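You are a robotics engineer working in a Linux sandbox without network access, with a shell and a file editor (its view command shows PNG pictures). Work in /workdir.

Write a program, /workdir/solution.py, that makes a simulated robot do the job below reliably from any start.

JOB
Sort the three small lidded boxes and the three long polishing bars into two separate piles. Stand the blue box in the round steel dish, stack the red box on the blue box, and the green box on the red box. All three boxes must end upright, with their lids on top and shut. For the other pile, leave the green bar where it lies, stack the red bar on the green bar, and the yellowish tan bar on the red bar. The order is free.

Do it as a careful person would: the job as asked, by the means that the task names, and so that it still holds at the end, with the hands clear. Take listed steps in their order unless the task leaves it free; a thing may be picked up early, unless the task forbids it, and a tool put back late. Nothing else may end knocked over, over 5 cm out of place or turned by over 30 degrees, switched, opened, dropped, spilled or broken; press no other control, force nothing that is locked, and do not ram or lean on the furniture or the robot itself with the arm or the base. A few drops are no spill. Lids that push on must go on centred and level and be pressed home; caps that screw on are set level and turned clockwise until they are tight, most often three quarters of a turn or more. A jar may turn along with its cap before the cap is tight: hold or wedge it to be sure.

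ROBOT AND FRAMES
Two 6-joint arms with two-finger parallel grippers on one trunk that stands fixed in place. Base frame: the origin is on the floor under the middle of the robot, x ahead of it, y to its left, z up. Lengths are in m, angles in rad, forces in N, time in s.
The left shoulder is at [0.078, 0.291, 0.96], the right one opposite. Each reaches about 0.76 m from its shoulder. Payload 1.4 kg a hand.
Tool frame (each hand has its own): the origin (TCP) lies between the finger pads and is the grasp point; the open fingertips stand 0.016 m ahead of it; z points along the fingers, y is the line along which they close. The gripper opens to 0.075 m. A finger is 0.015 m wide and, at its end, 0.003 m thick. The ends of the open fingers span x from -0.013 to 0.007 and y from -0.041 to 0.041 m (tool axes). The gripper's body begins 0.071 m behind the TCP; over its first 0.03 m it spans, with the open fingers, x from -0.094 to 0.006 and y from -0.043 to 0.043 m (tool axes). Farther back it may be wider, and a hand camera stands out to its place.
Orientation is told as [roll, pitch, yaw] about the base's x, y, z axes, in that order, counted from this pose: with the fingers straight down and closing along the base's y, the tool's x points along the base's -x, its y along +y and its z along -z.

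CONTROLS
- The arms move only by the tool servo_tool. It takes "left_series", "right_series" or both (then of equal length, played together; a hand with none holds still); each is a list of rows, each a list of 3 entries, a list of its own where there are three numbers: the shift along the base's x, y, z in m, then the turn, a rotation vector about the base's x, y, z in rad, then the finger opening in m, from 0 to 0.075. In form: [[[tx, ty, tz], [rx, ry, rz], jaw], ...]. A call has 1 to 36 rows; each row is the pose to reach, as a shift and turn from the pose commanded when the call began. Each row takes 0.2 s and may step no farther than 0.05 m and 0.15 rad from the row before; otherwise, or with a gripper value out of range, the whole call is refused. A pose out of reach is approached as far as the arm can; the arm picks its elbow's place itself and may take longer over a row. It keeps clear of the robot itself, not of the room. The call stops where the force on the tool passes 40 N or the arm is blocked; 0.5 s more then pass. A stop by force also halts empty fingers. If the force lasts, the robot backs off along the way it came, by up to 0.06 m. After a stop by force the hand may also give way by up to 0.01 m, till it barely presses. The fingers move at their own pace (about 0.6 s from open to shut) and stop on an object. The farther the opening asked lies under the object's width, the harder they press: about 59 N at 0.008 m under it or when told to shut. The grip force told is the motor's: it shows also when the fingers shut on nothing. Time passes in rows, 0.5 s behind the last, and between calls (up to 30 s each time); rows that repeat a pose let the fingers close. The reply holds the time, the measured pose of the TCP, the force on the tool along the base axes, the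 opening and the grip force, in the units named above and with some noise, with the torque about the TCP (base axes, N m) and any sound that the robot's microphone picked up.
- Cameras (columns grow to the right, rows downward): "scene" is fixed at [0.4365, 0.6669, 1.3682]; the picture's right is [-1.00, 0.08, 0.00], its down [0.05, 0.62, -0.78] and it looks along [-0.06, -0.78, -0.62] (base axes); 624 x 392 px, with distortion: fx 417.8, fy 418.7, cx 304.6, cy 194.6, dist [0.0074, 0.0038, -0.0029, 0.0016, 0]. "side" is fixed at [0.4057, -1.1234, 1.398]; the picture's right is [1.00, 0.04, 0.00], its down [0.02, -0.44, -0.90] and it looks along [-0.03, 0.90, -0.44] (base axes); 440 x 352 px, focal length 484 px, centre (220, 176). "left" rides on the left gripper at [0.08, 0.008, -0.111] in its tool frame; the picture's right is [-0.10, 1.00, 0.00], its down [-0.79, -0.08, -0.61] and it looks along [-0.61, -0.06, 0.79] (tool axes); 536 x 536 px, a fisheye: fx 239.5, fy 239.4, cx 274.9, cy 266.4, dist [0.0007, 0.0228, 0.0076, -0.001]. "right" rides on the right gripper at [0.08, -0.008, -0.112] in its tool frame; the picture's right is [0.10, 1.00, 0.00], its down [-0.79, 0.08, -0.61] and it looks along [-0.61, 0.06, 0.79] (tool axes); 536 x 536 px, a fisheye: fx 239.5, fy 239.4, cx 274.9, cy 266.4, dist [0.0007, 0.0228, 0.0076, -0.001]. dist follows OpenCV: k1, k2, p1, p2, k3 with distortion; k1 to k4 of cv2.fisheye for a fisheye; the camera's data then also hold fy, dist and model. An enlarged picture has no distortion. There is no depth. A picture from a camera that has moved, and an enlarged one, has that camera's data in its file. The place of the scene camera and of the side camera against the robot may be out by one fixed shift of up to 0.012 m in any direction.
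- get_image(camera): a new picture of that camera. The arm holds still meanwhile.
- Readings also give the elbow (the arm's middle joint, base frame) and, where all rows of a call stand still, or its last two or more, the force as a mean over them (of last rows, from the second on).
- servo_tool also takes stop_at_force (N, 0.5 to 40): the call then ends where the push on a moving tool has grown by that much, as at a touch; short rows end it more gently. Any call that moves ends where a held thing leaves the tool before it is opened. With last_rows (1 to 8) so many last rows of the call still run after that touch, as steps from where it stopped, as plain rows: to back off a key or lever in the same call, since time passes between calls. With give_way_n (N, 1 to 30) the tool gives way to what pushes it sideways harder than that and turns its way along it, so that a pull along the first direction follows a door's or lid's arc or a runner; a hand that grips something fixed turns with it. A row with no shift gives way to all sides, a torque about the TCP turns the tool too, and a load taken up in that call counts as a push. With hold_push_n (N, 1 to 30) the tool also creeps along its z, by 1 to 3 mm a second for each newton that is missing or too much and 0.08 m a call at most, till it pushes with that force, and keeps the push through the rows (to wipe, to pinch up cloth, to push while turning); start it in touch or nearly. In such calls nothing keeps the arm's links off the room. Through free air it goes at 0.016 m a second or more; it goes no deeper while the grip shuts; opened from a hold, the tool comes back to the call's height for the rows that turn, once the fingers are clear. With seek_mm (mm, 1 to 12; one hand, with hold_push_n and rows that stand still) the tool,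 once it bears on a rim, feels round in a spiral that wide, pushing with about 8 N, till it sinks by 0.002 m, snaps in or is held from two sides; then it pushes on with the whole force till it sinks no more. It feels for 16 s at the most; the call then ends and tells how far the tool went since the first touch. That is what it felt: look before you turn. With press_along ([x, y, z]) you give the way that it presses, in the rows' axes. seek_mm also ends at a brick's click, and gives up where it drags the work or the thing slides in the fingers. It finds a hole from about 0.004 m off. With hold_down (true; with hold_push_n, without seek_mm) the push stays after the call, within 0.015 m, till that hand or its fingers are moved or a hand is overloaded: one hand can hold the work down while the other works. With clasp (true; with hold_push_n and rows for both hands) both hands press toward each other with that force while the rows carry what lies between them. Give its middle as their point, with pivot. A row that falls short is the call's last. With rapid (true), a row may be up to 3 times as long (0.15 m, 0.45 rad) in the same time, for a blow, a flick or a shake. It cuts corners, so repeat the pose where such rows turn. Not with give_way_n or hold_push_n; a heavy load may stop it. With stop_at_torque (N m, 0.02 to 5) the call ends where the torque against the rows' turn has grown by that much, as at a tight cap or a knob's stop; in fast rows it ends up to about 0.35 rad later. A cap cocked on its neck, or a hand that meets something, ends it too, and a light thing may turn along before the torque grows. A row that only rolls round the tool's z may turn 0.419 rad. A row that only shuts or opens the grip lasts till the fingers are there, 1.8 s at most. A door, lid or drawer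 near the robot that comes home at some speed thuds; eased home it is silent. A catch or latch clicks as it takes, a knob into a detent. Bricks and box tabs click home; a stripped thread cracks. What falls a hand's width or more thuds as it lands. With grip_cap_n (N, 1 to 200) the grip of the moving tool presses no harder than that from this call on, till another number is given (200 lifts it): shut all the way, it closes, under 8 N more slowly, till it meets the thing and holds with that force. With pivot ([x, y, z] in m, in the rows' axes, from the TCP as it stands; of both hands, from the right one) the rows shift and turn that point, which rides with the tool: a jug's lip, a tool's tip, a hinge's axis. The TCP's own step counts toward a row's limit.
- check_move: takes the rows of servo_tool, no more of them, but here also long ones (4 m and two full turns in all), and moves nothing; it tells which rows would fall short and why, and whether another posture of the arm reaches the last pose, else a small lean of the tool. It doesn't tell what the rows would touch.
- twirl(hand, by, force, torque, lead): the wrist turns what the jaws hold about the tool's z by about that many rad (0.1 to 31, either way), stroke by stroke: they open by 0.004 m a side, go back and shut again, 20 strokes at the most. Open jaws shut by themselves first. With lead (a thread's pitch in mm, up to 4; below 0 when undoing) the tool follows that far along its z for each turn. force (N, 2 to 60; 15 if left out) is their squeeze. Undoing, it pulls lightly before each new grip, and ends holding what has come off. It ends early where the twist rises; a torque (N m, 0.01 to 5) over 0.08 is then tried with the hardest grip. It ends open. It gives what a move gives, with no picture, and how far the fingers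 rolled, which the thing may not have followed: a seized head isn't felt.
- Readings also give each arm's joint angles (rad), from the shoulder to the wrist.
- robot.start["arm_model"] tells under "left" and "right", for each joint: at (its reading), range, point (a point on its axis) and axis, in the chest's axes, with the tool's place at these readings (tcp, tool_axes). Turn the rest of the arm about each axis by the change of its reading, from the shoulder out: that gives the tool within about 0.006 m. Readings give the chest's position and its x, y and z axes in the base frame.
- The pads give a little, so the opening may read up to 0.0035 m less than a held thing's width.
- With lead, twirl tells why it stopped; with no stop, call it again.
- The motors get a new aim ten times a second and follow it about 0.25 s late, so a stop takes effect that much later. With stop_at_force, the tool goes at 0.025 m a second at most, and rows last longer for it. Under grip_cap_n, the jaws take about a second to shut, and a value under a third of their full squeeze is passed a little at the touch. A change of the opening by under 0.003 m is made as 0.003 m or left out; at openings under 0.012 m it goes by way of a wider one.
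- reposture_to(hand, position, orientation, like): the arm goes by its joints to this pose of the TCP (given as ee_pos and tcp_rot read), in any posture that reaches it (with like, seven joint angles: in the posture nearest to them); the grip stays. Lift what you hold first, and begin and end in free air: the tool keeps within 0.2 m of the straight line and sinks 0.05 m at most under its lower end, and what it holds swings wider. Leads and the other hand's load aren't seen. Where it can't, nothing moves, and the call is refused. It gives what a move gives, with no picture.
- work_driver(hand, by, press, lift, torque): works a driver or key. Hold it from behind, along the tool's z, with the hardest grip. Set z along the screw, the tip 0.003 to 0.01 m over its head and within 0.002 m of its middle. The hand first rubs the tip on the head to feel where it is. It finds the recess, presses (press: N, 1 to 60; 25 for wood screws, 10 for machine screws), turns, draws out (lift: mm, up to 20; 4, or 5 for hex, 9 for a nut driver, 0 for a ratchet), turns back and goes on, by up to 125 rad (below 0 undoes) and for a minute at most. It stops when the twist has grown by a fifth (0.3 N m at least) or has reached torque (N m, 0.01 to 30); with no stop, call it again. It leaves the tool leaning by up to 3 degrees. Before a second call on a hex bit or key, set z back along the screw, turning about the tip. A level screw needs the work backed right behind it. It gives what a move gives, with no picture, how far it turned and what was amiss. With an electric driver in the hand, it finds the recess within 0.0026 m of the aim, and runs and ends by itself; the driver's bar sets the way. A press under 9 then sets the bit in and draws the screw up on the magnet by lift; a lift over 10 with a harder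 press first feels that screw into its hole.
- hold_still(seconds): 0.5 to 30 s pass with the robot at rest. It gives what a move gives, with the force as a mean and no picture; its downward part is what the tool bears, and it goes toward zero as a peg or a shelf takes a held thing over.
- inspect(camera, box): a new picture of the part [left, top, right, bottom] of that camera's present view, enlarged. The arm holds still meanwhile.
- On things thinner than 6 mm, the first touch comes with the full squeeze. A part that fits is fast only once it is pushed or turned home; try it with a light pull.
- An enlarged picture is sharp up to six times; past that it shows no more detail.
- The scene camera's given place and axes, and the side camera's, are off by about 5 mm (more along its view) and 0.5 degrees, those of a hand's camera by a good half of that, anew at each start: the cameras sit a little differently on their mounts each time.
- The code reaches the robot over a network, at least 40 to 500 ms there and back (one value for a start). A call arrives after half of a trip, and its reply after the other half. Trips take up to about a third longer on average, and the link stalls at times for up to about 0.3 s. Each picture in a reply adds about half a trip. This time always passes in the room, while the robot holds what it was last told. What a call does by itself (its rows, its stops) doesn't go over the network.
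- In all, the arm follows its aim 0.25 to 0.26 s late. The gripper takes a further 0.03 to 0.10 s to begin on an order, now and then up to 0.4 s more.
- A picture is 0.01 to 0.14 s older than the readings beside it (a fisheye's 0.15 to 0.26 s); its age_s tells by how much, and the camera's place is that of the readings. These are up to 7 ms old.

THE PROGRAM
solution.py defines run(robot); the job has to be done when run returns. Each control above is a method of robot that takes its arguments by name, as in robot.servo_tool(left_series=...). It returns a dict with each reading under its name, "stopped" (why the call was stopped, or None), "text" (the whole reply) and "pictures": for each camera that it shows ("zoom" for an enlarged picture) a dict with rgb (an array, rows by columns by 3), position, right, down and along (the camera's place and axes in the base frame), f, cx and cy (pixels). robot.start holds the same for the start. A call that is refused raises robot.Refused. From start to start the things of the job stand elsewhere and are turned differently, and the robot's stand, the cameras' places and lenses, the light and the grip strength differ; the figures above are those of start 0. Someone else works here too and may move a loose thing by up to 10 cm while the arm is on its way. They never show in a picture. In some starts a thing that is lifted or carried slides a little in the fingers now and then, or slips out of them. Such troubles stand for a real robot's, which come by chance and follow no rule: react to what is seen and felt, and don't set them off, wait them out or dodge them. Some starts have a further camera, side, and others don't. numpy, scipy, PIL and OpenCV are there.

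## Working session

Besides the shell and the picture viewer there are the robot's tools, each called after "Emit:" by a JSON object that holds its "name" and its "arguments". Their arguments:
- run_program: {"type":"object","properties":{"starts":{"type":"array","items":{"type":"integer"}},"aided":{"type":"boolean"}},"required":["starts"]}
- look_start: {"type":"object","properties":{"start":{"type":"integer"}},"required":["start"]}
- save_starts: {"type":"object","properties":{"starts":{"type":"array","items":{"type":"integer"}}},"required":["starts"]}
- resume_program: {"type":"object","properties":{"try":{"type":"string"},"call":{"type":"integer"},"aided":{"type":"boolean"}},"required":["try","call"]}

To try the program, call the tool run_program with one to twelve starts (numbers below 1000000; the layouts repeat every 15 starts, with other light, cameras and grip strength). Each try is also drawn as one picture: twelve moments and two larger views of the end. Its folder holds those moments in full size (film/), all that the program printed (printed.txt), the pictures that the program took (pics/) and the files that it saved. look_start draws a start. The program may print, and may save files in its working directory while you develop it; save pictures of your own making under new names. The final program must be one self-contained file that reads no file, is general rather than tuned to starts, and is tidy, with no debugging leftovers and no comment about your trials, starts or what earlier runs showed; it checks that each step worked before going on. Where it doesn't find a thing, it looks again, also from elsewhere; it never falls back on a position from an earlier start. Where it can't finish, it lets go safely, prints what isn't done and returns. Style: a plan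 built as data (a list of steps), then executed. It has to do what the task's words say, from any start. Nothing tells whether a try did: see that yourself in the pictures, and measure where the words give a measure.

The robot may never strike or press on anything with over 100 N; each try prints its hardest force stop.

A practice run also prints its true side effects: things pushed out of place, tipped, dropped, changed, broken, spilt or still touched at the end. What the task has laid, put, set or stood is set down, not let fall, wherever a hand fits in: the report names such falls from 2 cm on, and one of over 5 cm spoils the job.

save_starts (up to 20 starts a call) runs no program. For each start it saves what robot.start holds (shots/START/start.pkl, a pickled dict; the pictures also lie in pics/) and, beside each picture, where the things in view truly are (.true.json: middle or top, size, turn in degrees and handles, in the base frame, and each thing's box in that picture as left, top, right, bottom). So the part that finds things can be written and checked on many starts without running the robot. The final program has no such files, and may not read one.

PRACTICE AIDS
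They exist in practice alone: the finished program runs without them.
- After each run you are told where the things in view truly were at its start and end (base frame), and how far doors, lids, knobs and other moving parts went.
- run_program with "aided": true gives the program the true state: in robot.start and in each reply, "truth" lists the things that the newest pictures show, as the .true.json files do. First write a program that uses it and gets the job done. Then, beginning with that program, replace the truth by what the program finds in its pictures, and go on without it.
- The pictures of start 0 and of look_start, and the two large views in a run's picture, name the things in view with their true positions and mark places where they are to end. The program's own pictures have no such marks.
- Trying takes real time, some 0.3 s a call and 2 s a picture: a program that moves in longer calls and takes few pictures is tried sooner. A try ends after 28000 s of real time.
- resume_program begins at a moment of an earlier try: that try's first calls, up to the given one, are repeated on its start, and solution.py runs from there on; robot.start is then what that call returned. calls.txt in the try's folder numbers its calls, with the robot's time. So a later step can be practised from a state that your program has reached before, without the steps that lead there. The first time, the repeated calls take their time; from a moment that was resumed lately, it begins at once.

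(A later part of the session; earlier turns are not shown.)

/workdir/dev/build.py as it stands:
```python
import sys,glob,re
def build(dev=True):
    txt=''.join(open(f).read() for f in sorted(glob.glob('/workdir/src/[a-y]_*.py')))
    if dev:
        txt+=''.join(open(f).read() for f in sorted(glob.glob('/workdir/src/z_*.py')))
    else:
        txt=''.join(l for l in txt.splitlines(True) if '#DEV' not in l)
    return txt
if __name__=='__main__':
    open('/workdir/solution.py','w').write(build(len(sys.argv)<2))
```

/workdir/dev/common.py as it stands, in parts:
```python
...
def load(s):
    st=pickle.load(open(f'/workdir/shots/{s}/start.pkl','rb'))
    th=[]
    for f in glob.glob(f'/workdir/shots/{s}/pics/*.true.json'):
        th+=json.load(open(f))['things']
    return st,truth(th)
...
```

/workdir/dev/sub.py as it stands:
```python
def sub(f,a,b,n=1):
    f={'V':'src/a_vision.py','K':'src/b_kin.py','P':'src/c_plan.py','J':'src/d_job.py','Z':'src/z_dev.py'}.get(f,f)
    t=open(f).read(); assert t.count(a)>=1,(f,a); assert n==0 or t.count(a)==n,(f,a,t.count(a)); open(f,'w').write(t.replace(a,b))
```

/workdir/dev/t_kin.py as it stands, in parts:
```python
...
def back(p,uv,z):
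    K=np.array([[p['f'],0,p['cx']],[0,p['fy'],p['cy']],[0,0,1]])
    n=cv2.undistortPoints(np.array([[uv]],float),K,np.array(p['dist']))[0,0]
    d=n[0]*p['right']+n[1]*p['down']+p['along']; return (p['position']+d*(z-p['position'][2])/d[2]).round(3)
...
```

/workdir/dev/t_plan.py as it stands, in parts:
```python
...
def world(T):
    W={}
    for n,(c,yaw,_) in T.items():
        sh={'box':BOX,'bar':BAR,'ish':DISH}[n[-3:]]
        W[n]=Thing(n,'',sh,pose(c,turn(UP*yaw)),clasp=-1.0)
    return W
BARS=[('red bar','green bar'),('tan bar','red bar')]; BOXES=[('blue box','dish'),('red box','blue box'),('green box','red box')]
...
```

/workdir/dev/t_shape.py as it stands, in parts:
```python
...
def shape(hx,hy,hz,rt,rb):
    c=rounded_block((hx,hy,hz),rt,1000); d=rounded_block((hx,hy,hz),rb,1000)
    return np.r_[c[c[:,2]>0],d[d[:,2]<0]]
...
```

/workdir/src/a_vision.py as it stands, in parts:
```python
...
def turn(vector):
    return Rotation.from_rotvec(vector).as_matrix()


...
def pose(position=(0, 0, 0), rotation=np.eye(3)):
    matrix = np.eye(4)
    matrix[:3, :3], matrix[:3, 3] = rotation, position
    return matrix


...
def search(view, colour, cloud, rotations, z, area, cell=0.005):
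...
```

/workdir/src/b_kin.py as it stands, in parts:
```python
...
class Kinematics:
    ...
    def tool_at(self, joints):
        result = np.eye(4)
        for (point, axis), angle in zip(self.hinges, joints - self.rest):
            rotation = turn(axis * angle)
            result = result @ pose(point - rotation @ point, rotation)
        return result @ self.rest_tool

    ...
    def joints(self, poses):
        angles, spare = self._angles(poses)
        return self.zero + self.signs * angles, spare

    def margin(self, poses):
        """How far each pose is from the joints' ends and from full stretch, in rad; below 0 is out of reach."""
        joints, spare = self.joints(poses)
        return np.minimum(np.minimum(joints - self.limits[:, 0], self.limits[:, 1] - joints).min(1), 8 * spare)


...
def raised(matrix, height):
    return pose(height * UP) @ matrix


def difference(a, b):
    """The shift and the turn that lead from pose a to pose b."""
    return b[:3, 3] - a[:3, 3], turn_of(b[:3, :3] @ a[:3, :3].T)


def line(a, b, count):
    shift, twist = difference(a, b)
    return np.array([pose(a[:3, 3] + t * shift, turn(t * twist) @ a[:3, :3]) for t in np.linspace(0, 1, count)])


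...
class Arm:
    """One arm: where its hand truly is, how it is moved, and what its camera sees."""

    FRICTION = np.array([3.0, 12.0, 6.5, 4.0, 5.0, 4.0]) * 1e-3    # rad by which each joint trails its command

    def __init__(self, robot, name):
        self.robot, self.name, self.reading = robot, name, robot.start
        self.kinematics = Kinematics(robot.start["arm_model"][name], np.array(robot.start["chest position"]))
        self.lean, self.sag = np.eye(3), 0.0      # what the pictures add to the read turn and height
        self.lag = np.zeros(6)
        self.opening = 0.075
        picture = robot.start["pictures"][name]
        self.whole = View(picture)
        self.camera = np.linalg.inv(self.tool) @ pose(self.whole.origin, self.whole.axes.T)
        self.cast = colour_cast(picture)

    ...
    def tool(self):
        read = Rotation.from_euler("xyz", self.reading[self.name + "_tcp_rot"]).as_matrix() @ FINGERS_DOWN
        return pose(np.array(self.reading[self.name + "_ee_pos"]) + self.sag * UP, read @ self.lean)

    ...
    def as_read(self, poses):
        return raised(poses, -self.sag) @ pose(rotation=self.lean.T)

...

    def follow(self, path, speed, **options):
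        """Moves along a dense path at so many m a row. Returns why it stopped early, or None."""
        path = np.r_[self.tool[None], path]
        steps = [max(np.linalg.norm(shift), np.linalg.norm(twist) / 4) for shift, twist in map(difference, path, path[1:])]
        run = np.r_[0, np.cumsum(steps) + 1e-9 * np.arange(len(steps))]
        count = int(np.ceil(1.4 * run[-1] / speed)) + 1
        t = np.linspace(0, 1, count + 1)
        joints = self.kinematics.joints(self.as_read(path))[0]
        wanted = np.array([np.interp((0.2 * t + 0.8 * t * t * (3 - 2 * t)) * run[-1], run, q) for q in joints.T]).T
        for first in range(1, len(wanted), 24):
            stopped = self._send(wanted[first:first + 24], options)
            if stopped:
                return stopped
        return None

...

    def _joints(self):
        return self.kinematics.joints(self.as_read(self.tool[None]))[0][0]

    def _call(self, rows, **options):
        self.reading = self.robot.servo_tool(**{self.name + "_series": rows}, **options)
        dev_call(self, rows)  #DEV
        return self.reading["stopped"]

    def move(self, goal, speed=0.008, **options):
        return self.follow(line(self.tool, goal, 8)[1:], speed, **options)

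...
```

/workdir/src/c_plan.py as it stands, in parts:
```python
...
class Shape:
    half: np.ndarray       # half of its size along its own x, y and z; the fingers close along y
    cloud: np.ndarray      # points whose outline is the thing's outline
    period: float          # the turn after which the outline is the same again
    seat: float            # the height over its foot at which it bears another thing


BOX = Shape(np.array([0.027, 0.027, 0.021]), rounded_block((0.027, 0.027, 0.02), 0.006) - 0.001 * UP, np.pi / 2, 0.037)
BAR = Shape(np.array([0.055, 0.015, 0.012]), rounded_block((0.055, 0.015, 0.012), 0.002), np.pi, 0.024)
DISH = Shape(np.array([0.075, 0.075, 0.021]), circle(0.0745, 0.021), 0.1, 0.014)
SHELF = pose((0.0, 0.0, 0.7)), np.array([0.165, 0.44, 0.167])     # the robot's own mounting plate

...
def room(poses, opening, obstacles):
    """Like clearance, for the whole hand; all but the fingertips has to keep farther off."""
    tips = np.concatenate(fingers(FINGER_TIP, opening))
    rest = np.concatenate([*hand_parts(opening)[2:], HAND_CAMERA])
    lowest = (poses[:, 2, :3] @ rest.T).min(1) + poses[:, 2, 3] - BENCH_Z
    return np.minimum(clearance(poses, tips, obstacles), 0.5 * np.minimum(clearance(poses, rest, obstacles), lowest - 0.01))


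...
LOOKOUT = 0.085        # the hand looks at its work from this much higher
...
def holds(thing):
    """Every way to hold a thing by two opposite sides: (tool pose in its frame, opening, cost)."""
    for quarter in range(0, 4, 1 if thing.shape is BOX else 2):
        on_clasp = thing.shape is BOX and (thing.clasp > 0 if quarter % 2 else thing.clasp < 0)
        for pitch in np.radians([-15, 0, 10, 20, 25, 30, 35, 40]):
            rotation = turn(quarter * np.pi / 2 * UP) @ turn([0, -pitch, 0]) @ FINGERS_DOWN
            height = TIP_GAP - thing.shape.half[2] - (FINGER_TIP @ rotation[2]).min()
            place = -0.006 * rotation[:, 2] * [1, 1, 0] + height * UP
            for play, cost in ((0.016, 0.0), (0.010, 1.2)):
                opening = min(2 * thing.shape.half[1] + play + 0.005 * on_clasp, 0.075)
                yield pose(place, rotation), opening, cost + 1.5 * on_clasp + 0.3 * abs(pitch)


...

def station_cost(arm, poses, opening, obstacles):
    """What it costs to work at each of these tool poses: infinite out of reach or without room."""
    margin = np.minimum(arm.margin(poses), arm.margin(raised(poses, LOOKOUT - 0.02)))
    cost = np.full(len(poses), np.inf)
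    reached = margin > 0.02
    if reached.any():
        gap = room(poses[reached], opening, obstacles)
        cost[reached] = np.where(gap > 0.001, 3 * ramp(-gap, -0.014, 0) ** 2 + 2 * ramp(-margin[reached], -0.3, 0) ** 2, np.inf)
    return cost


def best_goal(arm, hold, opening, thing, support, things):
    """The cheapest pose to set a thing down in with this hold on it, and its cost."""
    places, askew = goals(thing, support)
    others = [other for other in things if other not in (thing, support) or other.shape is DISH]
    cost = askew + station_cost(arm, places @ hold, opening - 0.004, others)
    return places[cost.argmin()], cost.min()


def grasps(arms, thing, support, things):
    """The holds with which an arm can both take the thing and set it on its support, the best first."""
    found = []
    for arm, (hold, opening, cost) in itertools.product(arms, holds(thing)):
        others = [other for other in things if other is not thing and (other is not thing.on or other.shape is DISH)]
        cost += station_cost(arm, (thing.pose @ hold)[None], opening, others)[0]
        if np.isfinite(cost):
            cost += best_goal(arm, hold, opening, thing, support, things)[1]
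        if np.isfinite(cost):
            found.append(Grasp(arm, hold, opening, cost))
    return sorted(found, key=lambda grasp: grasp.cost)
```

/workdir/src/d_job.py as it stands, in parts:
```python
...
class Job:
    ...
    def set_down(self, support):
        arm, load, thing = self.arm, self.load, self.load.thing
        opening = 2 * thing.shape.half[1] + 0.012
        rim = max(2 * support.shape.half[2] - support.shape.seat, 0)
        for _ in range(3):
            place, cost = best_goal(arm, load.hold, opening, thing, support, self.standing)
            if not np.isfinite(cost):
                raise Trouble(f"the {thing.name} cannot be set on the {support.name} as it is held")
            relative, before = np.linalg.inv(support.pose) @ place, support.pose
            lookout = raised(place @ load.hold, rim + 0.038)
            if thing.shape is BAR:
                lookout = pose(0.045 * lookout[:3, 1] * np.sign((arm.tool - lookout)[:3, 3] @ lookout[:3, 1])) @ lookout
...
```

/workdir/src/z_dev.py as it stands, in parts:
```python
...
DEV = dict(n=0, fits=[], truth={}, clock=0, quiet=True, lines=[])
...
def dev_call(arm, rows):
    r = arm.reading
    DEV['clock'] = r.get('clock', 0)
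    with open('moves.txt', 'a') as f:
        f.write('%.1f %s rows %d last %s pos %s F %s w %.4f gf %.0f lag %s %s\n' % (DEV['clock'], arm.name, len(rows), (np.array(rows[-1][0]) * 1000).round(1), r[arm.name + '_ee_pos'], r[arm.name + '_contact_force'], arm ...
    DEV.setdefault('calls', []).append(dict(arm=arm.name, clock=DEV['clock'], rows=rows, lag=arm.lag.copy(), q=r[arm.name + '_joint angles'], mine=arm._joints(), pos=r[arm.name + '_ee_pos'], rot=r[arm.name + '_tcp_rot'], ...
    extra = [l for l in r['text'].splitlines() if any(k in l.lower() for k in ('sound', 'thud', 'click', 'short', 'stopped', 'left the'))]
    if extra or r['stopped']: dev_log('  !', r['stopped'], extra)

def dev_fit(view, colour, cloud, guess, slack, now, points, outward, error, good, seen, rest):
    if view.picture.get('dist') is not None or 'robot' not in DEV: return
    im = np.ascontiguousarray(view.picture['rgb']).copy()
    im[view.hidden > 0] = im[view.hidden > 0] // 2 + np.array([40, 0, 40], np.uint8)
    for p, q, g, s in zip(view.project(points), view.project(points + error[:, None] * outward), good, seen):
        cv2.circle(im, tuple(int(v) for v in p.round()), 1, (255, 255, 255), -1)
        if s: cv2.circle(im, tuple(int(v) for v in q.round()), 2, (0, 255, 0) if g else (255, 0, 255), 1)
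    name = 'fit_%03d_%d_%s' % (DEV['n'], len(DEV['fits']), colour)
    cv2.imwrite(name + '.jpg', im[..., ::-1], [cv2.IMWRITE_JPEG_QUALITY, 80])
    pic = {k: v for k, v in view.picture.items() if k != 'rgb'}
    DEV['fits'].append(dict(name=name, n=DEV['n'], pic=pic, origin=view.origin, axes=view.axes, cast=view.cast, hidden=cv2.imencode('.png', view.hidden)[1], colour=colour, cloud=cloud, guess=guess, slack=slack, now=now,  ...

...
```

```bash
cd /workdir; cat > dev/t_tau.py <<'E'
import sys,time,types,pickle,re,json; sys.path[:0]=['dev','src']
from common import *
from build import build
exec(build())
np.set_printoptions(precision=2,suppress=True,linewidth=200)
def jac(k,q):
    T=k.tool_at(q); J=[]
    for i in range(6):
        d=np.zeros(6); d[i]=1e-4
        J.append(np.concatenate(difference(T,k.tool_at(q+d)))/1e-4)
    return np.array(J).T
def data(run,name):
    s=int(run.split('start')[1])
    st=pickle.load(open(f'shots/{s}/start.pkl','rb')); arm=Arm(types.SimpleNamespace(start=st),name); k=arm.kinematics
    C=[c for c in pickle.load(open(f'runs/{run}/calls.pkl','rb')) if c['arm']==name]
    cmd=arm.tool; out=[]
    for c in C:
        r=c['rows'][-1]; cmd=pose(cmd[:3,3]+r[0],turn(r[1])@cmd[:3,:3])
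        M=np.array(c['M']) if 'M' in c else np.array(json.loads(re.search(name+r'_moment: (\[.*?\])',c['text']).group(1)))
        q=c['mine']; qc=k.joints(cmd[None])[0][0]
        out.append((c['clock'],q,qc-q,jac(k,q).T@np.r_[c['F'],M],c['lag']))
    return [np.array(x) for x in zip(*out)]
if __name__=='__main__':
  for run in sys.argv[2:]:
    t,q,lag,tau,mine=data(run,sys.argv[1])
    for j in range(6):
        dl,dt=np.diff(lag[:,j]),np.diff(tau[:,j]); ok=np.abs(np.diff(q,axis=0)).max(1)<0.25
        a=np.linalg.lstsq(dt[ok,None],dl[ok],rcond=None)[0][0]
        print(run,j,'n',ok.sum(),'mrad/Nm %.1f'%(a*1e3),'rms dl %.1f rest %.1f'%(dl[ok].std()*1e3,(dl-a*dt)[ok].std()*1e3),'tau range',np.percentile(tau[:,j],[5,95]),'lag range',np.percentile(lag[:,j],[5,95])*1e3)
E
python dev/t_tau.py left 017_start23 017_start27
```

```text
017_start23 0 n 58 mrad/Nm -1.7 rms dl 2.3 rest 2.1 tau range [-0.67  0.68] lag range [-5.02  3.2 ]
017_start23 1 n 58 mrad/Nm -4.4 rms dl 16.2 rest 15.3 tau range [-1.15  1.44] lag range [-20.93  13.8 ]
017_start23 2 n 58 mrad/Nm -4.2 rms dl 10.5 rest 7.6 tau range [-2.16  2.47] lag range [-15.52  15.15]
017_start23 3 n 58 mrad/Nm 1.9 rms dl 7.4 rest 6.9 tau range [-1.6   2.11] lag range [-12.58  11.53]
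017_start23 4 n 58 mrad/Nm 3.4 rms dl 5.4 rest 5.4 tau range [-0.24  0.22] lag range [-9.78  6.47]
017_start23 5 n 58 mrad/Nm -8.5 rms dl 4.4 rest 4.3 tau range [-0.16  0.13] lag range [-9.17  4.7 ]
017_start27 0 n 37 mrad/Nm -1.2 rms dl 2.5 rest 2.4 tau range [-0.59  0.72] lag range [-3.95  4.22]
017_start27 1 n 37 mrad/Nm -8.2 rms dl 17.1 rest 15.7 tau range [-0.94  1.23] lag range [-16.65  16.74]
017_start27 2 n 37 mrad/Nm -3.0 rms dl 9.5 rest 8.7 tau range [-1.33  2.19] lag range [-15.97  10.53]
017_start27 3 n 37 mrad/Nm 0.2 rms dl 7.1 rest 7.1 tau range [-1.05  1.71] lag range [-11.86   9.6 ]
017_start27 4 n 37 mrad/Nm -3.9 rms dl 5.8 rest 5.8 tau range [-0.25  0.15] lag range [-8.69  8.42]
017_start27 5 n 37 mrad/Nm -8.1 rms dl 4.3 rest 4.2 tau range [-0.2   0.21] lag range [-5.51  6.89]
```

```bash
cd /workdir; cat > /tmp/a.py <<'E'
exec(open('dev/t_tau.py').read().split("if __name__")[0])
np.set_printoptions(precision=0,suppress=True,linewidth=200,formatter={'float':lambda x:'%5.0f'%x})
t,q,lag,tau,mine=data('017_start23','left')
for i in range(1,len(t)):
    print('%.0f'%t[i],'q',q[i,1:4]*1e3,'dq',(q[i]-q[i-1])*1e3,'lag',lag[i]*1e3,'mine',mine[i+1,1:4]*1e3 if i+1<len(t) else '')
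E
python /tmp/a.py
```

```text
9 q [  135  1722  1284] dq [ -405   -67    58    14   -15    28] lag [   -2   -12     6     6     3     2] mine [  -12     6     6]
10 q [  132  1722  1287] dq [    1    -3    -0     3     4   -10] lag [    0   -10     2     6     2     1] mine [  -10     2     6]
201 q [  294  1779   742] dq [ 1335   162    57  -545   160   -80] lag [    1    14     0    -6     4    -7] mine [   12     3    -6]
207 q [  439  1820   308] dq [  833   145    41  -434    53  -120] lag [    3    14     4    -8     3    -8] mine [   13     5    -6]
208 q [  444  1819   303] dq [    2     4    -1    -5    -3    -1] lag [    3    10    -9    -5     2     2] mine [   10    -8    -3]
212 q [  478  1804   260] dq [   44    35   -15   -43    26    12] lag [    2     9    -6   -12     5     4] mine [   10    -5    -8]
214 q [  514  1837   183] dq [   -1    36    33   -77     5     5] lag [   -1     9     9   -12     1     1] mine [   11     9    -6]
218 q [  620  1899    15] dq [   -9   106    62  -168   -20   -10] lag [   -5    10    12   -16   -11    -5] mine [   12    10    -9]
221 q [  619  1906     3] dq [   -2    -1     7   -12    -6    -4] lag [   -2    11     5    -4    -4    -1] mine [   12    10    -9]
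223 q [  574  1885    75] dq [   -1   -44   -20    72    -0    -1] lag [   -1   -16    -9     2    -4    -1] mine [  -14    -4    -1]
226 q [  456  1799   281] dq [   -0  -118   -86   206    -2    -1] lag [   -1   -14   -17     9    -2     1] mine [  -13    -9     5]
230 q [  602  1564   358] dq [  -88   146  -236    76   -14   -23] lag [   -2    13   -15     8     0    -1] mine [   13    -7     4]
233 q [  770  1279   471] dq [  -85   169  -285   114   -10   -19] lag [   -5    10    -4    -2    -2    -4] mine [   10     2    -3]
236 q [  975   914   619] dq [  -89   205  -365   148   -12   -25] lag [   -5    10    -8     4    -3    -2] mine [    9    -2     3]
238 q [  974   918   621] dq [   -2    -1     4     1    -1     7] lag [   -4   -15     2    -6    -3     1] mine [  -15     8    -7]
241 q [  892  1116   445] dq [  -11   -82   198  -176    23   -14] lag [   -4   -21     8   -15     8    -4] mine [  -18    11   -12]
243 q [  904  1153   382] dq [    0    12    37   -63     2    -3] lag [   -4     9    15   -18    -5    -4] mine [   13    13   -11]
245 q [  906  1169   371] dq [   -1     2    16   -11    -2    -1] lag [   -4     8     4    -9    -7    -4] mine [   12     2    -2]
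246 q [  906  1162   382] dq [    4     0    -7    11    -1     1] lag [   -0    -2    -9    -5    -8     1] mine [    3   -10     2]
252 q [  954  1245   237] dq [   -2    47    83  -145   -11    -7] lag [   -1    13     6   -11    -3    -5] mine [   16     4    -4]
254 q [  953  1248   232] dq [   -0    -1     3    -5    -2    -3] lag [   -1    14     3    -6    -1    -2] mine [   16     4    -4]
257 q [  894  1184   359] dq [    1   -59   -64   127    -1     0] lag [   -2   -21   -10     6    -1    -2] mine [  -17    -7     7]
259 q [  873  1135   429] dq [   -0   -21   -49    70    -0    -0] lag [   -2   -21    -3    -0    -1    -2] mine [  -18    -1     1]
263 q [  269  2027   165] dq [ -168  -604   892  -264  -239  -262] lag [   -5   -14    10    -9   -11    -7] mine [   -9    10    -7]
265 q [  277  2036   155] dq [   -4     8     9   -10   -10    -3] lag [   -4     9     6    -3    -8   -10] mine [   14     6    -1]
273 q [  682  1356  1178] dq [  163   405  -680  1022   736  1714] lag [   -1    12    -8     3    -3     4] mine [   10    -0    -5]
274 q [  681  1359  1171] dq [   -0    -1     2    -7    -3    -2] lag [   -2   -12     5    -3    -4    -4] mine [  -14    13   -11]
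278 q [  673  1482  1045] dq [   12    -8   123  -126    -0    35] lag [    2   -16     8    -5    -7     5] mine [  -17    13   -11]
280 q [  701  1521   982] dq [   -1    27    39   -63    -4     1] lag [   -1    11     8    -9    -6    -5] mine [   10    10   -11]
282 q [  700  1518   977] dq [    3    -0    -3    -4     5    -2] lag [    1    -5     0    -9     3    -9] mine [   -5     3   -11]
286 q [  785  1582   817] dq [   -4    85    64  -160   -13   -15] lag [   -4    14     1    -0    -9    -7] mine [   13     4    -3]
289 q [  787  1579   822] dq [   -1     1    -3     5    -4     0] lag [   -3    12     4    -5    -5    -7] mine [   13     4    -3]
291 q [  753  1560   878] dq [   -1   -34   -19    56    -0    -2] lag [   -2   -18    -8     5    -4    -5] mine [  -16    -7     6]
295 q [  644  1445  1102] dq [   -2  -109  -115   224    -0    -4] lag [   -0   -15   -11     4    -4    -0] mine [  -13    -8     5]
300 q [  686  1398   629] dq [   11    42   -47  -473  -122  -804] lag [   -2     6    -5   -12    -9   -10] mine [   11    -8    -4]
305 q [  885  1079   508] dq [  -21   199  -319  -120  -397  -652] lag [   -5    15   -22    12    -6    -6] mine [   15   -15     9]
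306 q [  892  1061   525] dq [    2     7   -18    17     5     1] lag [   -0    12   -15     5     4    -1] mine [   13    -8     2]
310 q [  959   910   634] dq [    2    68  -150   109    29    22] lag [   -0    10    -9     7     7     2] mine [   10    -3     4]
312 q [  965   977   568] dq [   -3     6    67   -66     4    -2] lag [   -3    11    -5     1     5    -3] mine [   12     2    -2]
314 q [  969   965   573] dq [    3     4   -11     5    -9     0] lag [    0     8    -9     5    -3    -4] mine [    9    -2     1]
317 q [  980  1024   474] dq [    1    11    59  -100     6   -14] lag [    0     5    17    10    -5     0] mine [    8    18     4]
320 q [  981  1024   481] dq [   -0     0    -0     7     1     2] lag [    1     5    18     3    -5    -2] mine [    8    18     4]
323 q [  951   902   628] dq [   -0   -29  -122   147    -1    -0] lag [    1   -15   -10    11    -5    -1] mine [  -13    -8     9]
325 q [  945   824   708] dq [    1    -7   -78    81     0    -0] lag [   -0     0   -12    10    -5    -1] mine [    2    -8     6]
331 q [  538  1575   729] dq [ -742  -407   751    21  -835 -1319] lag [   -4     7   -13     9    -8    -9] mine [   -2     3    -8]
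333 q [  552  1591   698] dq [   -0    14    16   -32    -2    -7] lag [   -0    13     6    -6    -7    -4] mine [    5    21   -17]
341 q [  429  1852   297] dq [  303  -123   261  -401  1156  1605] lag [    4    12   -14    12     6     6] mine [    3    -4     8]
342 q [  429  1838   319] dq [    3    -0   -15    22     1     8] lag [    4    -5    -3    -1     9     3] mine [  -14     6    -4]
346 q [  425  1926   194] dq [  -32    -4    89  -125   -87    16] lag [   -3   -17     6    -2    -6     8] mine [  -26    13    -5]
348 q [  464  1966   124] dq [    4    39    40   -69     2     9] lag [   -1    11     6    -5     3     4] mine [    5    11    -7]
350 q [  463  1964   126] dq [   -3    -1    -2     2     1    -3] lag [   -4   -15     8   -11    -3    -8] mine [  -20    13   -13]
352 q [  454  1972   113] dq [   -2    -9     8   -14    -8    -6] lag [   -2   -14     2    -4    -1    -4] mine [  -19     7    -6]
354 q [  453  1967   123] dq [   -7    -1    -5    10    -2    -2] lag [   -2   -17   -11     7     1     3] mine [  -22    -6     5]
358 q [  577  2016   -44] dq [   -1   124    48  -167     3     4] lag [   -3    12     3    -4     1     2] mine [    8     8    -6]
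360 q [  574  2017   -44] dq [    0    -3     1     0    -5    -6] lag [   -1   -11     4    -8    -4    -1] mine [  -14     9    -9]
362 q [  574  2017   -45] dq [    0    -0     0    -1     0     1] lag [   -1   -10     4    -7    -4    -1] mine [  -14     9    -9]
365 q [  528  1997    27] dq [    1   -46   -20    72     0     1] lag [   -2   -17    -8     4    -5    -2] mine [  -18    -4     2]
368 q [  349  1849   356] dq [   -1  -179  -148   330    -0    -0] lag [   -0   -17   -10     2    -5    -2] mine [  -17    -6     2]
372 q [  471  1661   390] dq [  118   122  -189    34   -53   -85] lag [    1     6    -7     4    -8    -5] mine [    8    -4     3]
375 q [  596  1449   451] dq [  115   125  -212    61   -58   -76] lag [    4     8   -11     4    -4    -7] mine [   10    -7     4]
379 q [  749  1171   551] dq [  122   153  -278   100   -56   -79] lag [    5     5    -1    -1    -1    -1] mine [    8     1     0]
382 q [  942   810   698] dq [  126   193  -361   147   -49   -59] lag [    2    15   -19    12    -5   -11] mine [   16   -14    10]
384 q [  953   789   713] dq [   -6    11   -21    15    -2   -14] lag [   -0     9    -9     5     7    -3] mine [   10    -3     3]
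387 q [  976   750   742] dq [   -3    23   -39    29    -8    -8] lag [   -2    11   -12     5    -1    -6] mine [   12    -6     3]
390 q [  978   833   670] dq [    4     2    83   -71     7     1] lag [   -0   -22     2    -9     2    -3] mine [  -21     7    -8]
391 q [  972   831   661] dq [   -4    -6    -2   -10    -6    -4] lag [   -2   -25     5    -6    -2    -3] mine [  -23     9    -5]
395 q [  967   906   585] dq [    4    -5    75   -76    11     9] lag [    2   -21    16   -12     6     3] mine [  -18    15    -9]
398 q [  967   905   586] dq [    1     0    -1     1     2     2] lag [    1   -21    17   -13     5     1] mine [  -18    15    -9]
401 q [  971   718   762] dq [   -0     4  -188   176     1     1] lag [    1    15   -15    11     4     1] mine [   18   -14    12]
403 q [ 1007   573   870] dq [    0    36  -144   108     0     0] lag [    1    14   -17    15     4     0] mine [   15   -12    11]
410 q [  582  1159   991] dq [ -724  -425   585   120   -20   153] lag [   -0   -21    15    -3    -2     3] mine [  -17    15    -3]
416 q [  100  1706  1286] dq [-1147  -482   547   295  -145   144] lag [   -8    -9     0    10    -7     3] mine [   -6     3     7]
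417 q [   95  1710  1298] dq [  -41    -5     4    12    -4     4] lag [   -7   -10    -0    12   -10    -2] mine [   -7     3     8]
419 q [   97  1710  1300] dq [    3     2    -0     3    -0    -4] lag [   -2    12   -13    10   -12    -6] mine 
```

```bash
cd /workdir; cat > /tmp/a.py <<'E'
exec(open('dev/t_plan.py').read().split("if __name__")[0])
np.set_printoptions(precision=3,suppress=True,linewidth=200)
st,T=load(0); arm=Arm(types.SimpleNamespace(start=st),'left'); k=arm.kinematics
print(k.limits, k.upper,k.fore,k.wrist_in_tool,k.wrist_link)
for s in range(15):
    st,T=load(s); rb=types.SimpleNamespace(start=st); arms=[Arm(rb,'left'),Arm(rb,'right')]
    W=world(T); out=[]
    for a,b in BARS+BOXES:
        G=grasps(arms,W[a],W[b],list(W.values()))
        g=G[0]; P,c=best_goal(g.arm,g.hold,g.opening,W[a],W[b],list(W.values()))
        sp=lambda T_:[g.arm.kinematics.joints(raised(T_@g.hold,h)[None])[1][0]*1000 for h in (0,0.045)]
        out.append('%s %s p%2.0f take %3.0f/%3.0f set %3.0f/%3.0f'%(a[:5],g.arm.name[0],np.degrees(np.arccos(-g.hold[2,2])),*sp(W[a].pose),*sp(P)))
        W[a].pose=P; W[a].on=W[b]
    print(s,W['dish'].pose[:2,3],' | '.join(out))
E
python /tmp/a.py
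```

```text
[[-2.583  3.019]
 [-1.536  2.059]
 [ 0.035  3.054]
 [-1.536  1.536]
 [ 0.035  3.107]
 [-2.059  2.059]] 0.2639859854953668 0.2522459104431832 [-0.044  0.    -0.166] (-2.3678824591262892e-05+0.0740480583511492j)
0 [0.579 0.063] red b r p25 take 151/141 set  50/ 40 | tan b r p30 take 219/207 set  63/ 51 | blue  l p30 take 106/ 97 set  46/ 37 | red b l p35 take 100/ 92 set  61/ 49 | green l p35 take 174/166 set  52/ 37
1 [0.53 0.09] red b r p25 take 239/226 set  69/ 58 | tan b r p25 take 105/ 96 set  63/ 51 | blue  l p20 take 189/178 set  55/ 45 | red b l p25 take 248/235 set  68/ 55 | green l p30 take 205/193 set  77/ 61
2 [0.53 0.04] red b r p10 take 198/185 set  59/ 48 | tan b r p10 take 117/107 set  54/ 40 | blue  l p25 take 117/107 set  55/ 46 | red b l p40 take 139/130 set 110/ 98 | green l p30 take  59/ 51 set  59/ 43
3 [0.525 0.04 ] red b r p10 take 185/173 set  55/ 44 | tan b r p20 take 149/139 set  79/ 65 | blue  l p25 take 154/144 set  53/ 43 | red b l p30 take 253/240 set  64/ 51 | green l p35 take 247/237 set  72/ 57
4 [0.53  0.125] red b r p40 take 222/213 set 118/109 | tan b r p30 take 266/253 set  72/ 60 | blue  l p20 take 152/142 set  61/ 51 | red b l p25 take 222/210 set  70/ 56 | green l p25 take 104/ 95 set  59/ 42
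5 [0.559 0.042] red b r p20 take 169/159 set  69/ 59 | tan b r p20 take 189/177 set  64/ 51 | blue  l p30 take 178/168 set  55/ 46 | red b l p35 take 169/159 set  69/ 58 | green l p35 take  74/ 66 set  60/ 45
6 [0.448 0.087] red b r p20 take 173/162 set  60/ 49 | tan b r p15 take 220/210 set  41/ 30 | blue  l p10 take 207/195 set  86/ 75 | red b l p10 take 250/236 set  78/ 64 | green l p10 take 142/132 set  66/ 49
7 [0.473 0.057] red b r p10 take 183/172 set  74/ 63 | tan b r p20 take 203/191 set 102/ 88 | blue  l p 0 take 127/118 set  61/ 51 | red b l p20 take 249/235 set  83/ 69 | green l p20 take 251/237 set  72/ 55
8 [0.582 0.019] red b r p 0 take  73/ 64 set  41/ 31 | tan b r p35 take 274/262 set  53/ 41 | blue  l p35 take 168/159 set  42/ 35 | red b l p40 take  99/ 91 set  57/ 46 | green l p40 take 187/178 set  48/ 35
9 [ 0.48 -0.01] red b r p10 take 279/263 set  98/ 86 | tan b r p10 take 267/251 set  92/ 78 | blue  r p 0 take 192/181 set  33/ 24 | red b r p25 take 132/123 set  72/ 59 | green l p35 take 253/241 set  74/ 58
10 [ 0.58 -0.01] red b r p 0 take  90/ 81 set  60/ 50 | tan b r p15 take 230/220 set  69/ 58 | blue  r p35 take 147/138 set  43/ 35 | red b r p40 take 135/129 set  58/ 47 | green l p40 take 209/201 set  36/ 22
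11 [0.52  0.002] red b r p 0 take 114/105 set  91/ 80 | tan b r p 0 take 191/179 set  86/ 73 | blue  r p30 take 220/209 set  66/ 57 | red b r p30 take 137/128 set  59/ 47 | green l p35 take 226/215 set  61/ 46
12 [0.58 0.04] red b r p25 take 186/175 set  57/ 47 | tan b r p30 take 206/196 set  71/ 59 | blue  r p40 take 117/109 set  37/ 31 | red b l p40 take  95/ 87 set  49/ 39 | green l p40 take 207/198 set  41/ 27
13 [ 0.48 -0.01] red b r p 0 take 177/166 set  65/ 55 | tan b r p10 take 185/174 set  95/ 80 | blue  r p20 take 185/173 set  55/ 45 | red b r p20 take  48/ 40 set  47/ 34 | green l p30 take 258/245 set  59/ 43
14 [0.531 0.105] red b r p20 take 148/138 set  58/ 47 | tan b r p25 take 237/224 set  70/ 57 | blue  l p20 take 197/185 set  54/ 44 | red b l p25 take 106/ 97 set  63/ 50 | green l p30 take 132/123 set  69/ 53
```

```bash
cd /workdir; grep -v neighbour runs/015_start4/log.txt | grep "green box" | cut -c1-170; echo; for r in runs/01[357]_start*; do awk -v r=$r '/ hold .* box/ {match($0,/true \(.*, (-?[0-9.]+)\)/,a); if (a[1]+0>1.0) {print r, $1,$4,a[1]}}' $r/log.txt 2>/dev/null| tail -2; done
```

```text
[19 #3] survey green box [((0.77), ([0.497, 0.268])), ((0.17), ([ 0.505, -0.056])), ((0.15), ([ 0.514, -0.076]))]
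[293 #76] locate green box [((0.96), ([0.509, 0.26 ])), ((0.26), ([0.512, 0.25 ])), ((0.0), ([0.44 , 0.102]))]
[293 #77] measure green box [0.5086 0.2629] yaw 19 q 1.00 share 1.00 lean [-3.3 -0.2  1.9] sag 6.7 err [ 0.6 -3.1  0. ] yaw 0.8
[296 #78] measure green box [0.508  0.2642] yaw 19 q 0.99 share 1.00 lean [-3.3  0.1  1.9] sag 7.1 err [-0.  -1.8  0. ] yaw 1.0
[302 #79] measure green box [0.5071 0.2628] yaw 19 q 1.00 share 1.00 lean [-3.1 -0.9  1.8] sag 7.6 err [-0.9 -3.2  0. ] yaw 0.9
[306 #80] hold green box q 0.93 ends 1.00 change(tool) [ 0.3  0.2 -0.6] [ 0.2  0.8 -0.6] y -0.5 err [-0.5 -3.4  0.8] tilt 1.1 true (1, -0.0)
[309 #81] hold green box q 0.91 ends 0.69 change(tool) [ 0.2 -0.  -0.1] [ 0.2  0.3 -0.1] y -0.5 err [ 0.  -2.8  0.8] tilt 1.5 true (1, -0.0)
[314 #82] hold green box q 0.95 ends 1.00 change(tool) [0.5 0.1 0.2] [-0.  -5.2  0.2] y -0.4 err [ 3.8 -0.9 -1.7] tilt 4.3 true (5, 1.6)
[319 #84] hold green box q 0.96 ends 1.00 change(tool) [ 1.4 -0.1 -0.2] [ 0.1 -5.5  0.4] y -0.5 err [ 6.   4.9 -0.7] tilt 10.7 true (10, 3.5)
[326 #85] hold green box q 0.95 ends 1.00 change(tool) [ 0.3  0.1 -0.3] [-0.4 -0.5 -0.1] y -0.4 err [4.5 5.1 0.7] tilt 0.6 true (2, 3.5)
[334 #87] measure green box [0.5304 0.1269] yaw 119 q 1.00 share 1.00 lean [ 0.1 -0.3  0.3] sag 5.5 err [ 2.4  3.9 -1. ] yaw 1.7
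[334 #87] placed green box [ 0.4 -1.9]

runs/013_start13 [303 green 1.3
runs/013_start13 [308 green 1.3
runs/015_start11 [176 blue 1.3
runs/015_start11 [369 red 1.1
runs/015_start13 [176 blue 1.6
runs/015_start13 [181 blue 1.6
runs/015_start28 [171 blue 2.0
runs/015_start28 [175 blue 2.0
runs/015_start4 [319 green 3.5
runs/015_start4 [326 green 3.5
```

```bash
cd /workdir; cat > dev/t_slides.py <<'E'
import re,sys,glob
for f in sorted(sum((glob.glob(f'runs/{p}*/log.txt') for p in sys.argv[1:]),[])):
    pitch=None; out=[]; first=False
    for l in open(f):
        m=re.search(r'grasp \w+ pitch (\d+)',l)
        if m: pitch=m.group(1); first=True
        m=re.search(r'hold (\w+ \w+) q ([\d.]+) ends (\S+) change\(tool\) \[(.*?)\] \[(.*?)\]',l)
        if m:
            sh=[float(x) for x in m.group(4).split()]; tw=[float(x) for x in m.group(5).split()]
            if abs(tw[1])>2.2 or abs(sh[0])>2.2 or abs(sh[2])>2.2:
                t=re.search(r'true (.*)',l)
                out.append('%s p%s%s x%.0f z%.0f r%.0f %s'%(m.group(1),pitch,'*' if first else '',sh[0],sh[2],tw[1],t.group(1) if t else ''))
            first=False
    if out: print(f.split('/')[1],' | '.join(out))
E
python dev/t_slides.py 013 014 015 017
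```

```text
013_start13 tan bar p10 x0 z4 r-3 (3,)
013_start14 tan bar p25 x2 z3 r0 (1,)
013_start16 green box p30 x1 z1 r-4 (6, 0.0)
013_start17 red bar p10 x1 z4 r0 (1,) | red bar p10 x1 z4 r0 (1,) | blue box p25 x1 z3 r-2 (1, -0.0) | red bar p10 x0 z2 r0 (1,)
013_start6 red bar p20* x4 z-1 r0 (0,) | tan bar p15* x-4 z1 r3 (1,) | tan bar p15 x0 z-2 r-4 (2,) | blue box p10 x-1 z1 r3 (2, 0.0)
015_start11 blue box p25 x3 z6 r-15 (15, 3.8) | blue box p25 x-0 z-1 r-4 (20, 1.3) | red box p30 x1 z4 r10 (22, 0.3) | red box p40 x2 z3 r-2 (24, 1.1)
015_start13 tan bar p10 x0 z2 r-2 (1,) | blue box p20 x1 z-0 r-5 (2, 1.6) | green box p30 x1 z1 r-5 (3, 0.4)
015_start23 red bar p0 x-0 z2 r-1 (2,) | red box p40 x1 z1 r-4 (3, 0.0) | red box p40 x1 z1 r-4 (4, -0.0)
015_start24 green box p35 x1 z0 r-3 (3, -0.0)
015_start25 tan bar p0 x-3 z4 r-0 (1,) | tan bar p0 x-6 z7 r-0 (2,)
015_start26 red bar p0 x-0 z5 r-3 (5,) | red bar p0 x-0 z2 r-1 (4,)
015_start27 green box p40 x6 z4 r-10 (10, 0.3) | green box p40 x1 z1 r-4 (4, -0.0) | green box p40 x5 z5 r-11 (15, 0.0)
015_start28 tan bar p10 x1 z4 r-4 (4,) | blue box p20 x1 z0 r-5 (7, 2.0)
015_start4 red bar p40 x3 z4 r-6 (6,) | tan bar p35 x2 z3 r-2 (1,) | blue box p20 x0 z-0 r3 (4, -0.0) | green box p25 x0 z0 r-5 (5, 1.6) | green box p25 x1 z-0 r-6 (10, 3.5)
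015_start6 blue box p10 x-1 z0 r3 (1, 0.0)
017_start23 tan bar p40 x4 z5 r-1 (1,) | red box p40 x1 z0 r-4 (3, 0.1) | green box p40 x1 z0 r-2 (2, 0.1)
```

```bash
cd /workdir; cp -r src dev/src_v2; cat > /tmp/e.py <<'E'
exec(open('dev/sub.py').read())
sub('K','''.min(1), 8 * spare)''','''.min(1), 8 * (spare - 0.01))''')
sub('K','''    FRICTION = np.array([3.0, 12.0, 6.5, 4.0, 5.0, 4.0]) * 1e-3    # rad by which each joint trails its command
''','''    FRICTION = np.array([3.0, 13.0, 8.0, 6.0, 5.0, 4.0]) * 1e-3    # rad by which a joint usually trails its command
''')
sub('K','''        self.lag = np.zeros(6)
        self.opening = 0.075
''','''        self.command = self.tool
        self.trail = np.array([-self.FRICTION, self.FRICTION])     # for each way of turning; learnt as the arm moves
        self.opening = 0.075
''')
t=open('src/b_kin.py').read()
a=t.index('    def follow(self'); b=t.index('    def _joints(self')
t=t[:a]+'''    def follow(self, path, speed):
        """Moves along a dense path at so many m a row. Returns why it stopped early, or None."""
        path = np.r_[self.tool[None], path]
        joints = self.kinematics.joints(self.as_read(path))[0]
        steps = np.maximum(np.linalg.norm(np.diff(path[:, :3, 3], axis=0), axis=1), np.abs(np.diff(joints, axis=0)).max(1) / 4)
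        run = np.r_[0, np.cumsum(steps + 1e-9)]
        t = np.linspace(0, 1, int(np.ceil(1.4 * run[-1] / speed)) + 2)
        wanted = np.array([np.interp((0.2 * t + 0.8 * t * t * (3 - 2 * t)) * run[-1], run, q) for q in joints.T]).T
        for first in range(1, len(wanted), 24):
            stopped = self._send(wanted[first:first + 24])
            if stopped:
                return stopped
        return None

    def _send(self, wanted):
        """Commands each joint ahead of where it is wanted, by as much as its friction holds it back."""
        start = at = self._joints()
        lag, poses = self._lag() * (not self.touching), [self.command]
        for q in wanted:
            lag = np.clip(lag + 8 * (q - at), np.minimum(self.trail[0], lag), np.maximum(self.trail[1], lag))
            command, at = self.kinematics.tool_at(q + lag), q
            shift, twist = map(np.linalg.norm, difference(poses[-1], command))
            poses += list(line(poses[-1], command, int(max(shift / 0.045, twist / 0.14)) + 2)[1:])
        poses = poses[:36]
        stopped = self._call([[*map(list, difference(poses[0], p)), self.opening] for p in poses[1:] + poses[-1:]])
        self.command = self.as_read(self.tool) if stopped else poses[-1]
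        dev_sent(self, wanted)  #DEV
        if not (stopped or self.touching):
            way = np.array([[-1], [1]])
            steady = (way * (self._joints() - start) > 0.03) & (way * lag > 0)
            self.trail += 0.25 * steady * (np.clip(self._lag(), self.trail - 0.01, self.trail + 0.01) - self.trail)
        return stopped

    def _lag(self):
        return np.clip(self.kinematics.joints(self.command[None])[0][0] - self._joints(), -0.04, 0.04)

'''+t[b:]
open('src/b_kin.py','w').write(t)
sub('K','''    def _call(self, rows, **options):
        self.reading = self.robot.servo_tool(**{self.name + "_series": rows}, **options)''','''    def _call(self, rows):
        self.reading = self.robot.servo_tool(**{self.name + "_series": rows})''')
sub('K','''    def move(self, goal, speed=0.008, **options):
        return self.follow(line(self.tool, goal, 8)[1:], speed, **options)''','''    def move(self, goal, speed=0.008):
        return self.follow(line(self.tool, goal, 8)[1:], speed)''')
sub('Z','(arm.lag * 1000).round()',"(arm.trail[:, 1:4] * 1000).round().ravel()")
sub('Z','lag=arm.lag.copy(), ','')
sub('Z','def dev_fit(','''def dev_sent(arm, wanted):
    shift, twist = difference(arm.kinematics.tool_at(wanted[-1]), arm.as_read(arm.tool))
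    DEV['calls'][-1].update(lag=arm._lag(), miss=shift, twist=twist, wanted=wanted[-1], trail=arm.trail.copy())

def dev_fit(''')
# planning
sub('P','''def station_cost(arm, poses, opening, obstacles):
    """What it costs to work at each of these tool poses: infinite out of reach or without room."""
    margin = np.minimum(arm.margin(poses), arm.margin(raised(poses, LOOKOUT - 0.02)))''','''def station_cost(arm, poses, hover, opening, obstacles):
    """What it costs to come down on each of these tool poses from so much higher: infinite out of reach or without room."""
    margin = np.minimum(arm.margin(poses), arm.margin(raised(poses, hover)))''')
sub('P','''station_cost(arm, places @ hold, opening - 0.004, others)''','''station_cost(arm, places @ hold, support.shape.rim + 0.015, opening - 0.004, others)''')
sub('P','''station_cost(arm, (thing.pose @ hold)[None], opening, others)[0]''','''station_cost(arm, (thing.pose @ hold)[None], LOOKOUT - 0.02, opening, others)[0]''')
sub('P','''    seat: float            # the height over its foot at which it bears another thing
''','''    seat: float            # the height over its foot at which it bears another thing

    @property
    def rim(self):
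        """How far it stands up over its seat."""
        return 2 * self.half[2] - self.seat
''')
sub('P','0.3 * abs(pitch)','0.3 * abs(pitch - 0.3)')
sub('J','rim = max(2 * support.shape.half[2] - support.shape.seat, 0)','rim = support.shape.rim')
E
python /tmp/e.py && python dev/t_plan.py
```

```text
0 red bar r p25  a  0 c0.2/0.0 | tan bar r p30  a  0 c0.1/0.0 | blue box l p30  a  0 c0.1/0.1 | red box l p35  a  0 c0.3/0.0 | green box l p35  a  0 c0.1/0.0 0.2s
1 red bar r p20  a  0 c0.0/0.0 | tan bar r p25  a  0 c0.1/0.0 | blue box l p20  a  0 c0.3/0.0 | red box l p20  a  0 c0.0/0.0 | green box l p25  a  0 c0.0/0.0 0.1s
2 red bar r p20  a  0 c0.0/0.0 | tan bar r p20  a  0 c0.0/0.0 | blue box l p25  a  0 c0.0/0.0 | red box l p40  a  0 c0.9/0.0 | green box l p30  a  0 c0.1/0.0 0.2s
3 red bar r p20  a  0 c0.0/0.0 | tan bar r p20  a -0 c0.0/0.0 | blue box l p25  a  3 c0.0/0.0 | red box l p25  a  0 c0.0/0.0 | green box l p30  a  0 c0.1/0.0 0.3s
4 red bar r p40  a  0 c1.7/0.0 | tan bar r p25  a  0 c0.0/0.0 | blue box l p20  a -1 c0.0/0.0 | red box l p20  a  0 c0.0/0.0 | green box l p25  a  0 c0.0/0.0 0.2s
5 red bar r p20  a  0 c0.0/0.0 | tan bar r p20  a  0 c0.0/0.0 | blue box l p30  a  0 c0.1/0.0 | red box l p35  a  0 c0.1/0.0 | green box l p35  a  0 c0.1/0.0 0.1s
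6 red bar r p20  a -0 c0.0/0.0 | tan bar r p15  a-45 c0.2/1.3 | blue box l p20  a  0 c0.0/0.0 | red box l p20  a  0 c0.0/0.0 | green box l p20  a -0 c0.0/0.0 0.2s
7 red bar r p20  a -0 c0.0/0.0 | tan bar r p20  a  0 c0.0/0.0 | blue box l p 0  a  2 c0.1/0.2 | red box l p20  a  0 c0.0/0.0 | green box l p20  a  0 c0.0/0.0 0.3s
8 red bar r p30  a  0 c0.8/0.0 | tan bar r p30  a  0 c0.1/0.0 | blue box l p35  a  1 c0.1/0.3 | red box l p40  a  0 c0.2/0.0 | green box l p40  a  0 c0.2/0.0 0.1s
9 red bar r p20  a  0 c0.0/0.0 | tan bar r p10  a  0 c0.0/0.0 | blue box r p 0  a  3 c0.1/0.8 | red box r p20  a  0 c0.0/0.0 | green box l p25  a  0 c0.0/0.0 0.3s
10 red bar r p25  a  0 c0.3/0.0 | tan bar r p20  a  0 c0.0/0.0 | blue box r p35  a -3 c0.1/0.3 | red box r p40  a  0 c0.2/0.0 | green box l p40  a 15 c0.2/1.1 0.2s
11 red bar r p 0  a  0 c1.6/0.0 | tan bar r p20  a  0 c0.0/0.0 | blue box r p30C a -1 c1.6/0.0 | red box r p30  a  0 c0.1/0.0 | green box l p35  a  0 c0.1/0.0 0.2s
12 red bar r p25  a  0 c0.0/0.0 | tan bar r p25  a  0 c0.0/0.0 | blue box r p40  a -0 c0.2/0.6 | red box l p40  a -0 c0.2/0.0 | green box l p40  a  0 c0.2/0.2 0.2s
13 red bar r p20  a  0 c0.0/0.0 | tan bar r p20  a  0 c0.0/0.0 | blue box r p20  a  2 c0.0/0.0 | red box r p20  a -0 c1.2/0.0 | green box l p30  a -0 c0.1/0.0 0.3s
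14 red bar r p20  a  0 c0.0/0.0 | tan bar r p20  a  0 c0.0/0.0 | blue box l p20  a -1 c0.0/0.0 | red box l p20  a  0 c0.0/0.0 | green box l p25  a  0 c0.0/0.0 0.2s
```

```bash
cd /workdir; cat > /tmp/a.py <<'E'
exec(open('dev/t_plan.py').read().split("if __name__")[0])
for s in range(15):
    st,T=load(s); rb=types.SimpleNamespace(start=st); arms=[Arm(rb,'left'),Arm(rb,'right')]
    W=world(T); out=[]; Q=[list(BARS),list(BOXES)]
    while any(Q):
        opts=[(grasps(arms,W[q[0][0]],W[q[0][1]],list(W.values())),q) for q in Q if q]
        G,q=min(opts,key=lambda o:max(o[0][0].cost,0.5) if o[0] else 99); a,b=q.pop(0)
        g=G[0]; P,c=best_goal(g.arm,g.hold,g.opening,W[a],W[b],list(W.values()))
        pitch=np.degrees(np.arccos(-g.hold[2,2])); qq=abs(g.hold[1,1])>.5
        W[a].pose=P; W[a].on=W[b]; per=np.degrees(W[b].shape.period)
        ask=(np.degrees(W[a].yaw-W[b].yaw)+per/2)%per-per/2
        out.append('%s %s p%2.0f%s a%3.0f c%.1f/%.1f'%(a,g.arm.name[0],pitch,'C' if qq and 'box' in a else ' ',ask,g.cost-c,c))
    if s in (2,4,6,8,9,10,11,12,13): print(s,' | '.join(out))
for s in (6,):
    st,T=load(s); print({k:(v[0][:2].round(3).tolist(),round(np.degrees(v[1]))) for k,v in T.items()})
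E
python /tmp/a.py
```

```text
2 red bar r p20  a  0 c0.0/0.0 | tan bar r p20  a  0 c0.0/0.0 | blue box l p25  a  0 c0.0/0.0 | red box l p40  a  0 c0.9/0.0 | green box l p30  a  0 c0.1/0.0
4 blue box l p20  a -1 c0.0/0.0 | red box l p20  a  0 c0.0/0.0 | green box l p25  a  0 c0.0/0.0 | red bar r p40  a  0 c1.7/0.0 | tan bar r p25  a  0 c0.0/0.0
6 red bar r p20  a -0 c0.0/0.0 | blue box l p20  a  0 c0.0/0.0 | red box l p20  a  0 c0.0/0.0 | green box l p20  a -0 c0.0/0.0 | tan bar r p15  a-75 c0.2/2.0
8 blue box l p35  a  1 c0.1/0.3 | red bar r p25  a  0 c0.0/0.0 | tan bar r p30  a  0 c0.1/0.0 | red box l p40  a  0 c0.2/0.0 | green box l p40  a  0 c0.2/0.0
9 red bar r p20  a  0 c0.0/0.0 | tan bar r p10  a  0 c0.0/0.0 | blue box r p 0  a  3 c0.1/0.8 | red box r p20  a  0 c0.0/0.0 | green box l p25  a  0 c0.0/0.0
10 red bar r p25  a  0 c0.3/0.0 | tan bar r p20  a  0 c0.0/0.0 | blue box r p35  a -3 c0.1/0.3 | red box r p40  a  0 c0.2/0.0 | green box l p40  a 15 c0.2/1.1
11 red bar r p 0  a  0 c1.6/0.0 | tan bar r p20  a  0 c0.0/0.0 | blue box r p30C a -1 c1.6/0.0 | red box r p30  a  0 c0.1/0.0 | green box l p35  a  0 c0.1/0.0
12 red bar r p25  a  0 c0.0/0.0 | tan bar r p25  a  0 c0.0/0.0 | blue box r p40  a -0 c0.2/0.6 | red box l p40  a -0 c0.2/0.0 | green box l p40  a  0 c0.2/0.2
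13 red bar r p20  a  0 c0.0/0.0 | tan bar r p20  a  0 c0.0/0.0 | blue box r p20  a  2 c0.0/0.0 | red box r p20  a -0 c1.2/0.0 | green box l p30  a -0 c0.1/0.0
{'dish': ([0.448, 0.087], 0), 'blue box': ([0.289, 0.074], -1), 'red box': ([0.334, 0.256], -54), 'red bar': ([0.42, -0.126], 217), 'green bar': ([0.498, -0.048], 1), 'tan bar': ([0.288, -0.227], 143), 'green box': ([0.447, 0.272], 116)}
```

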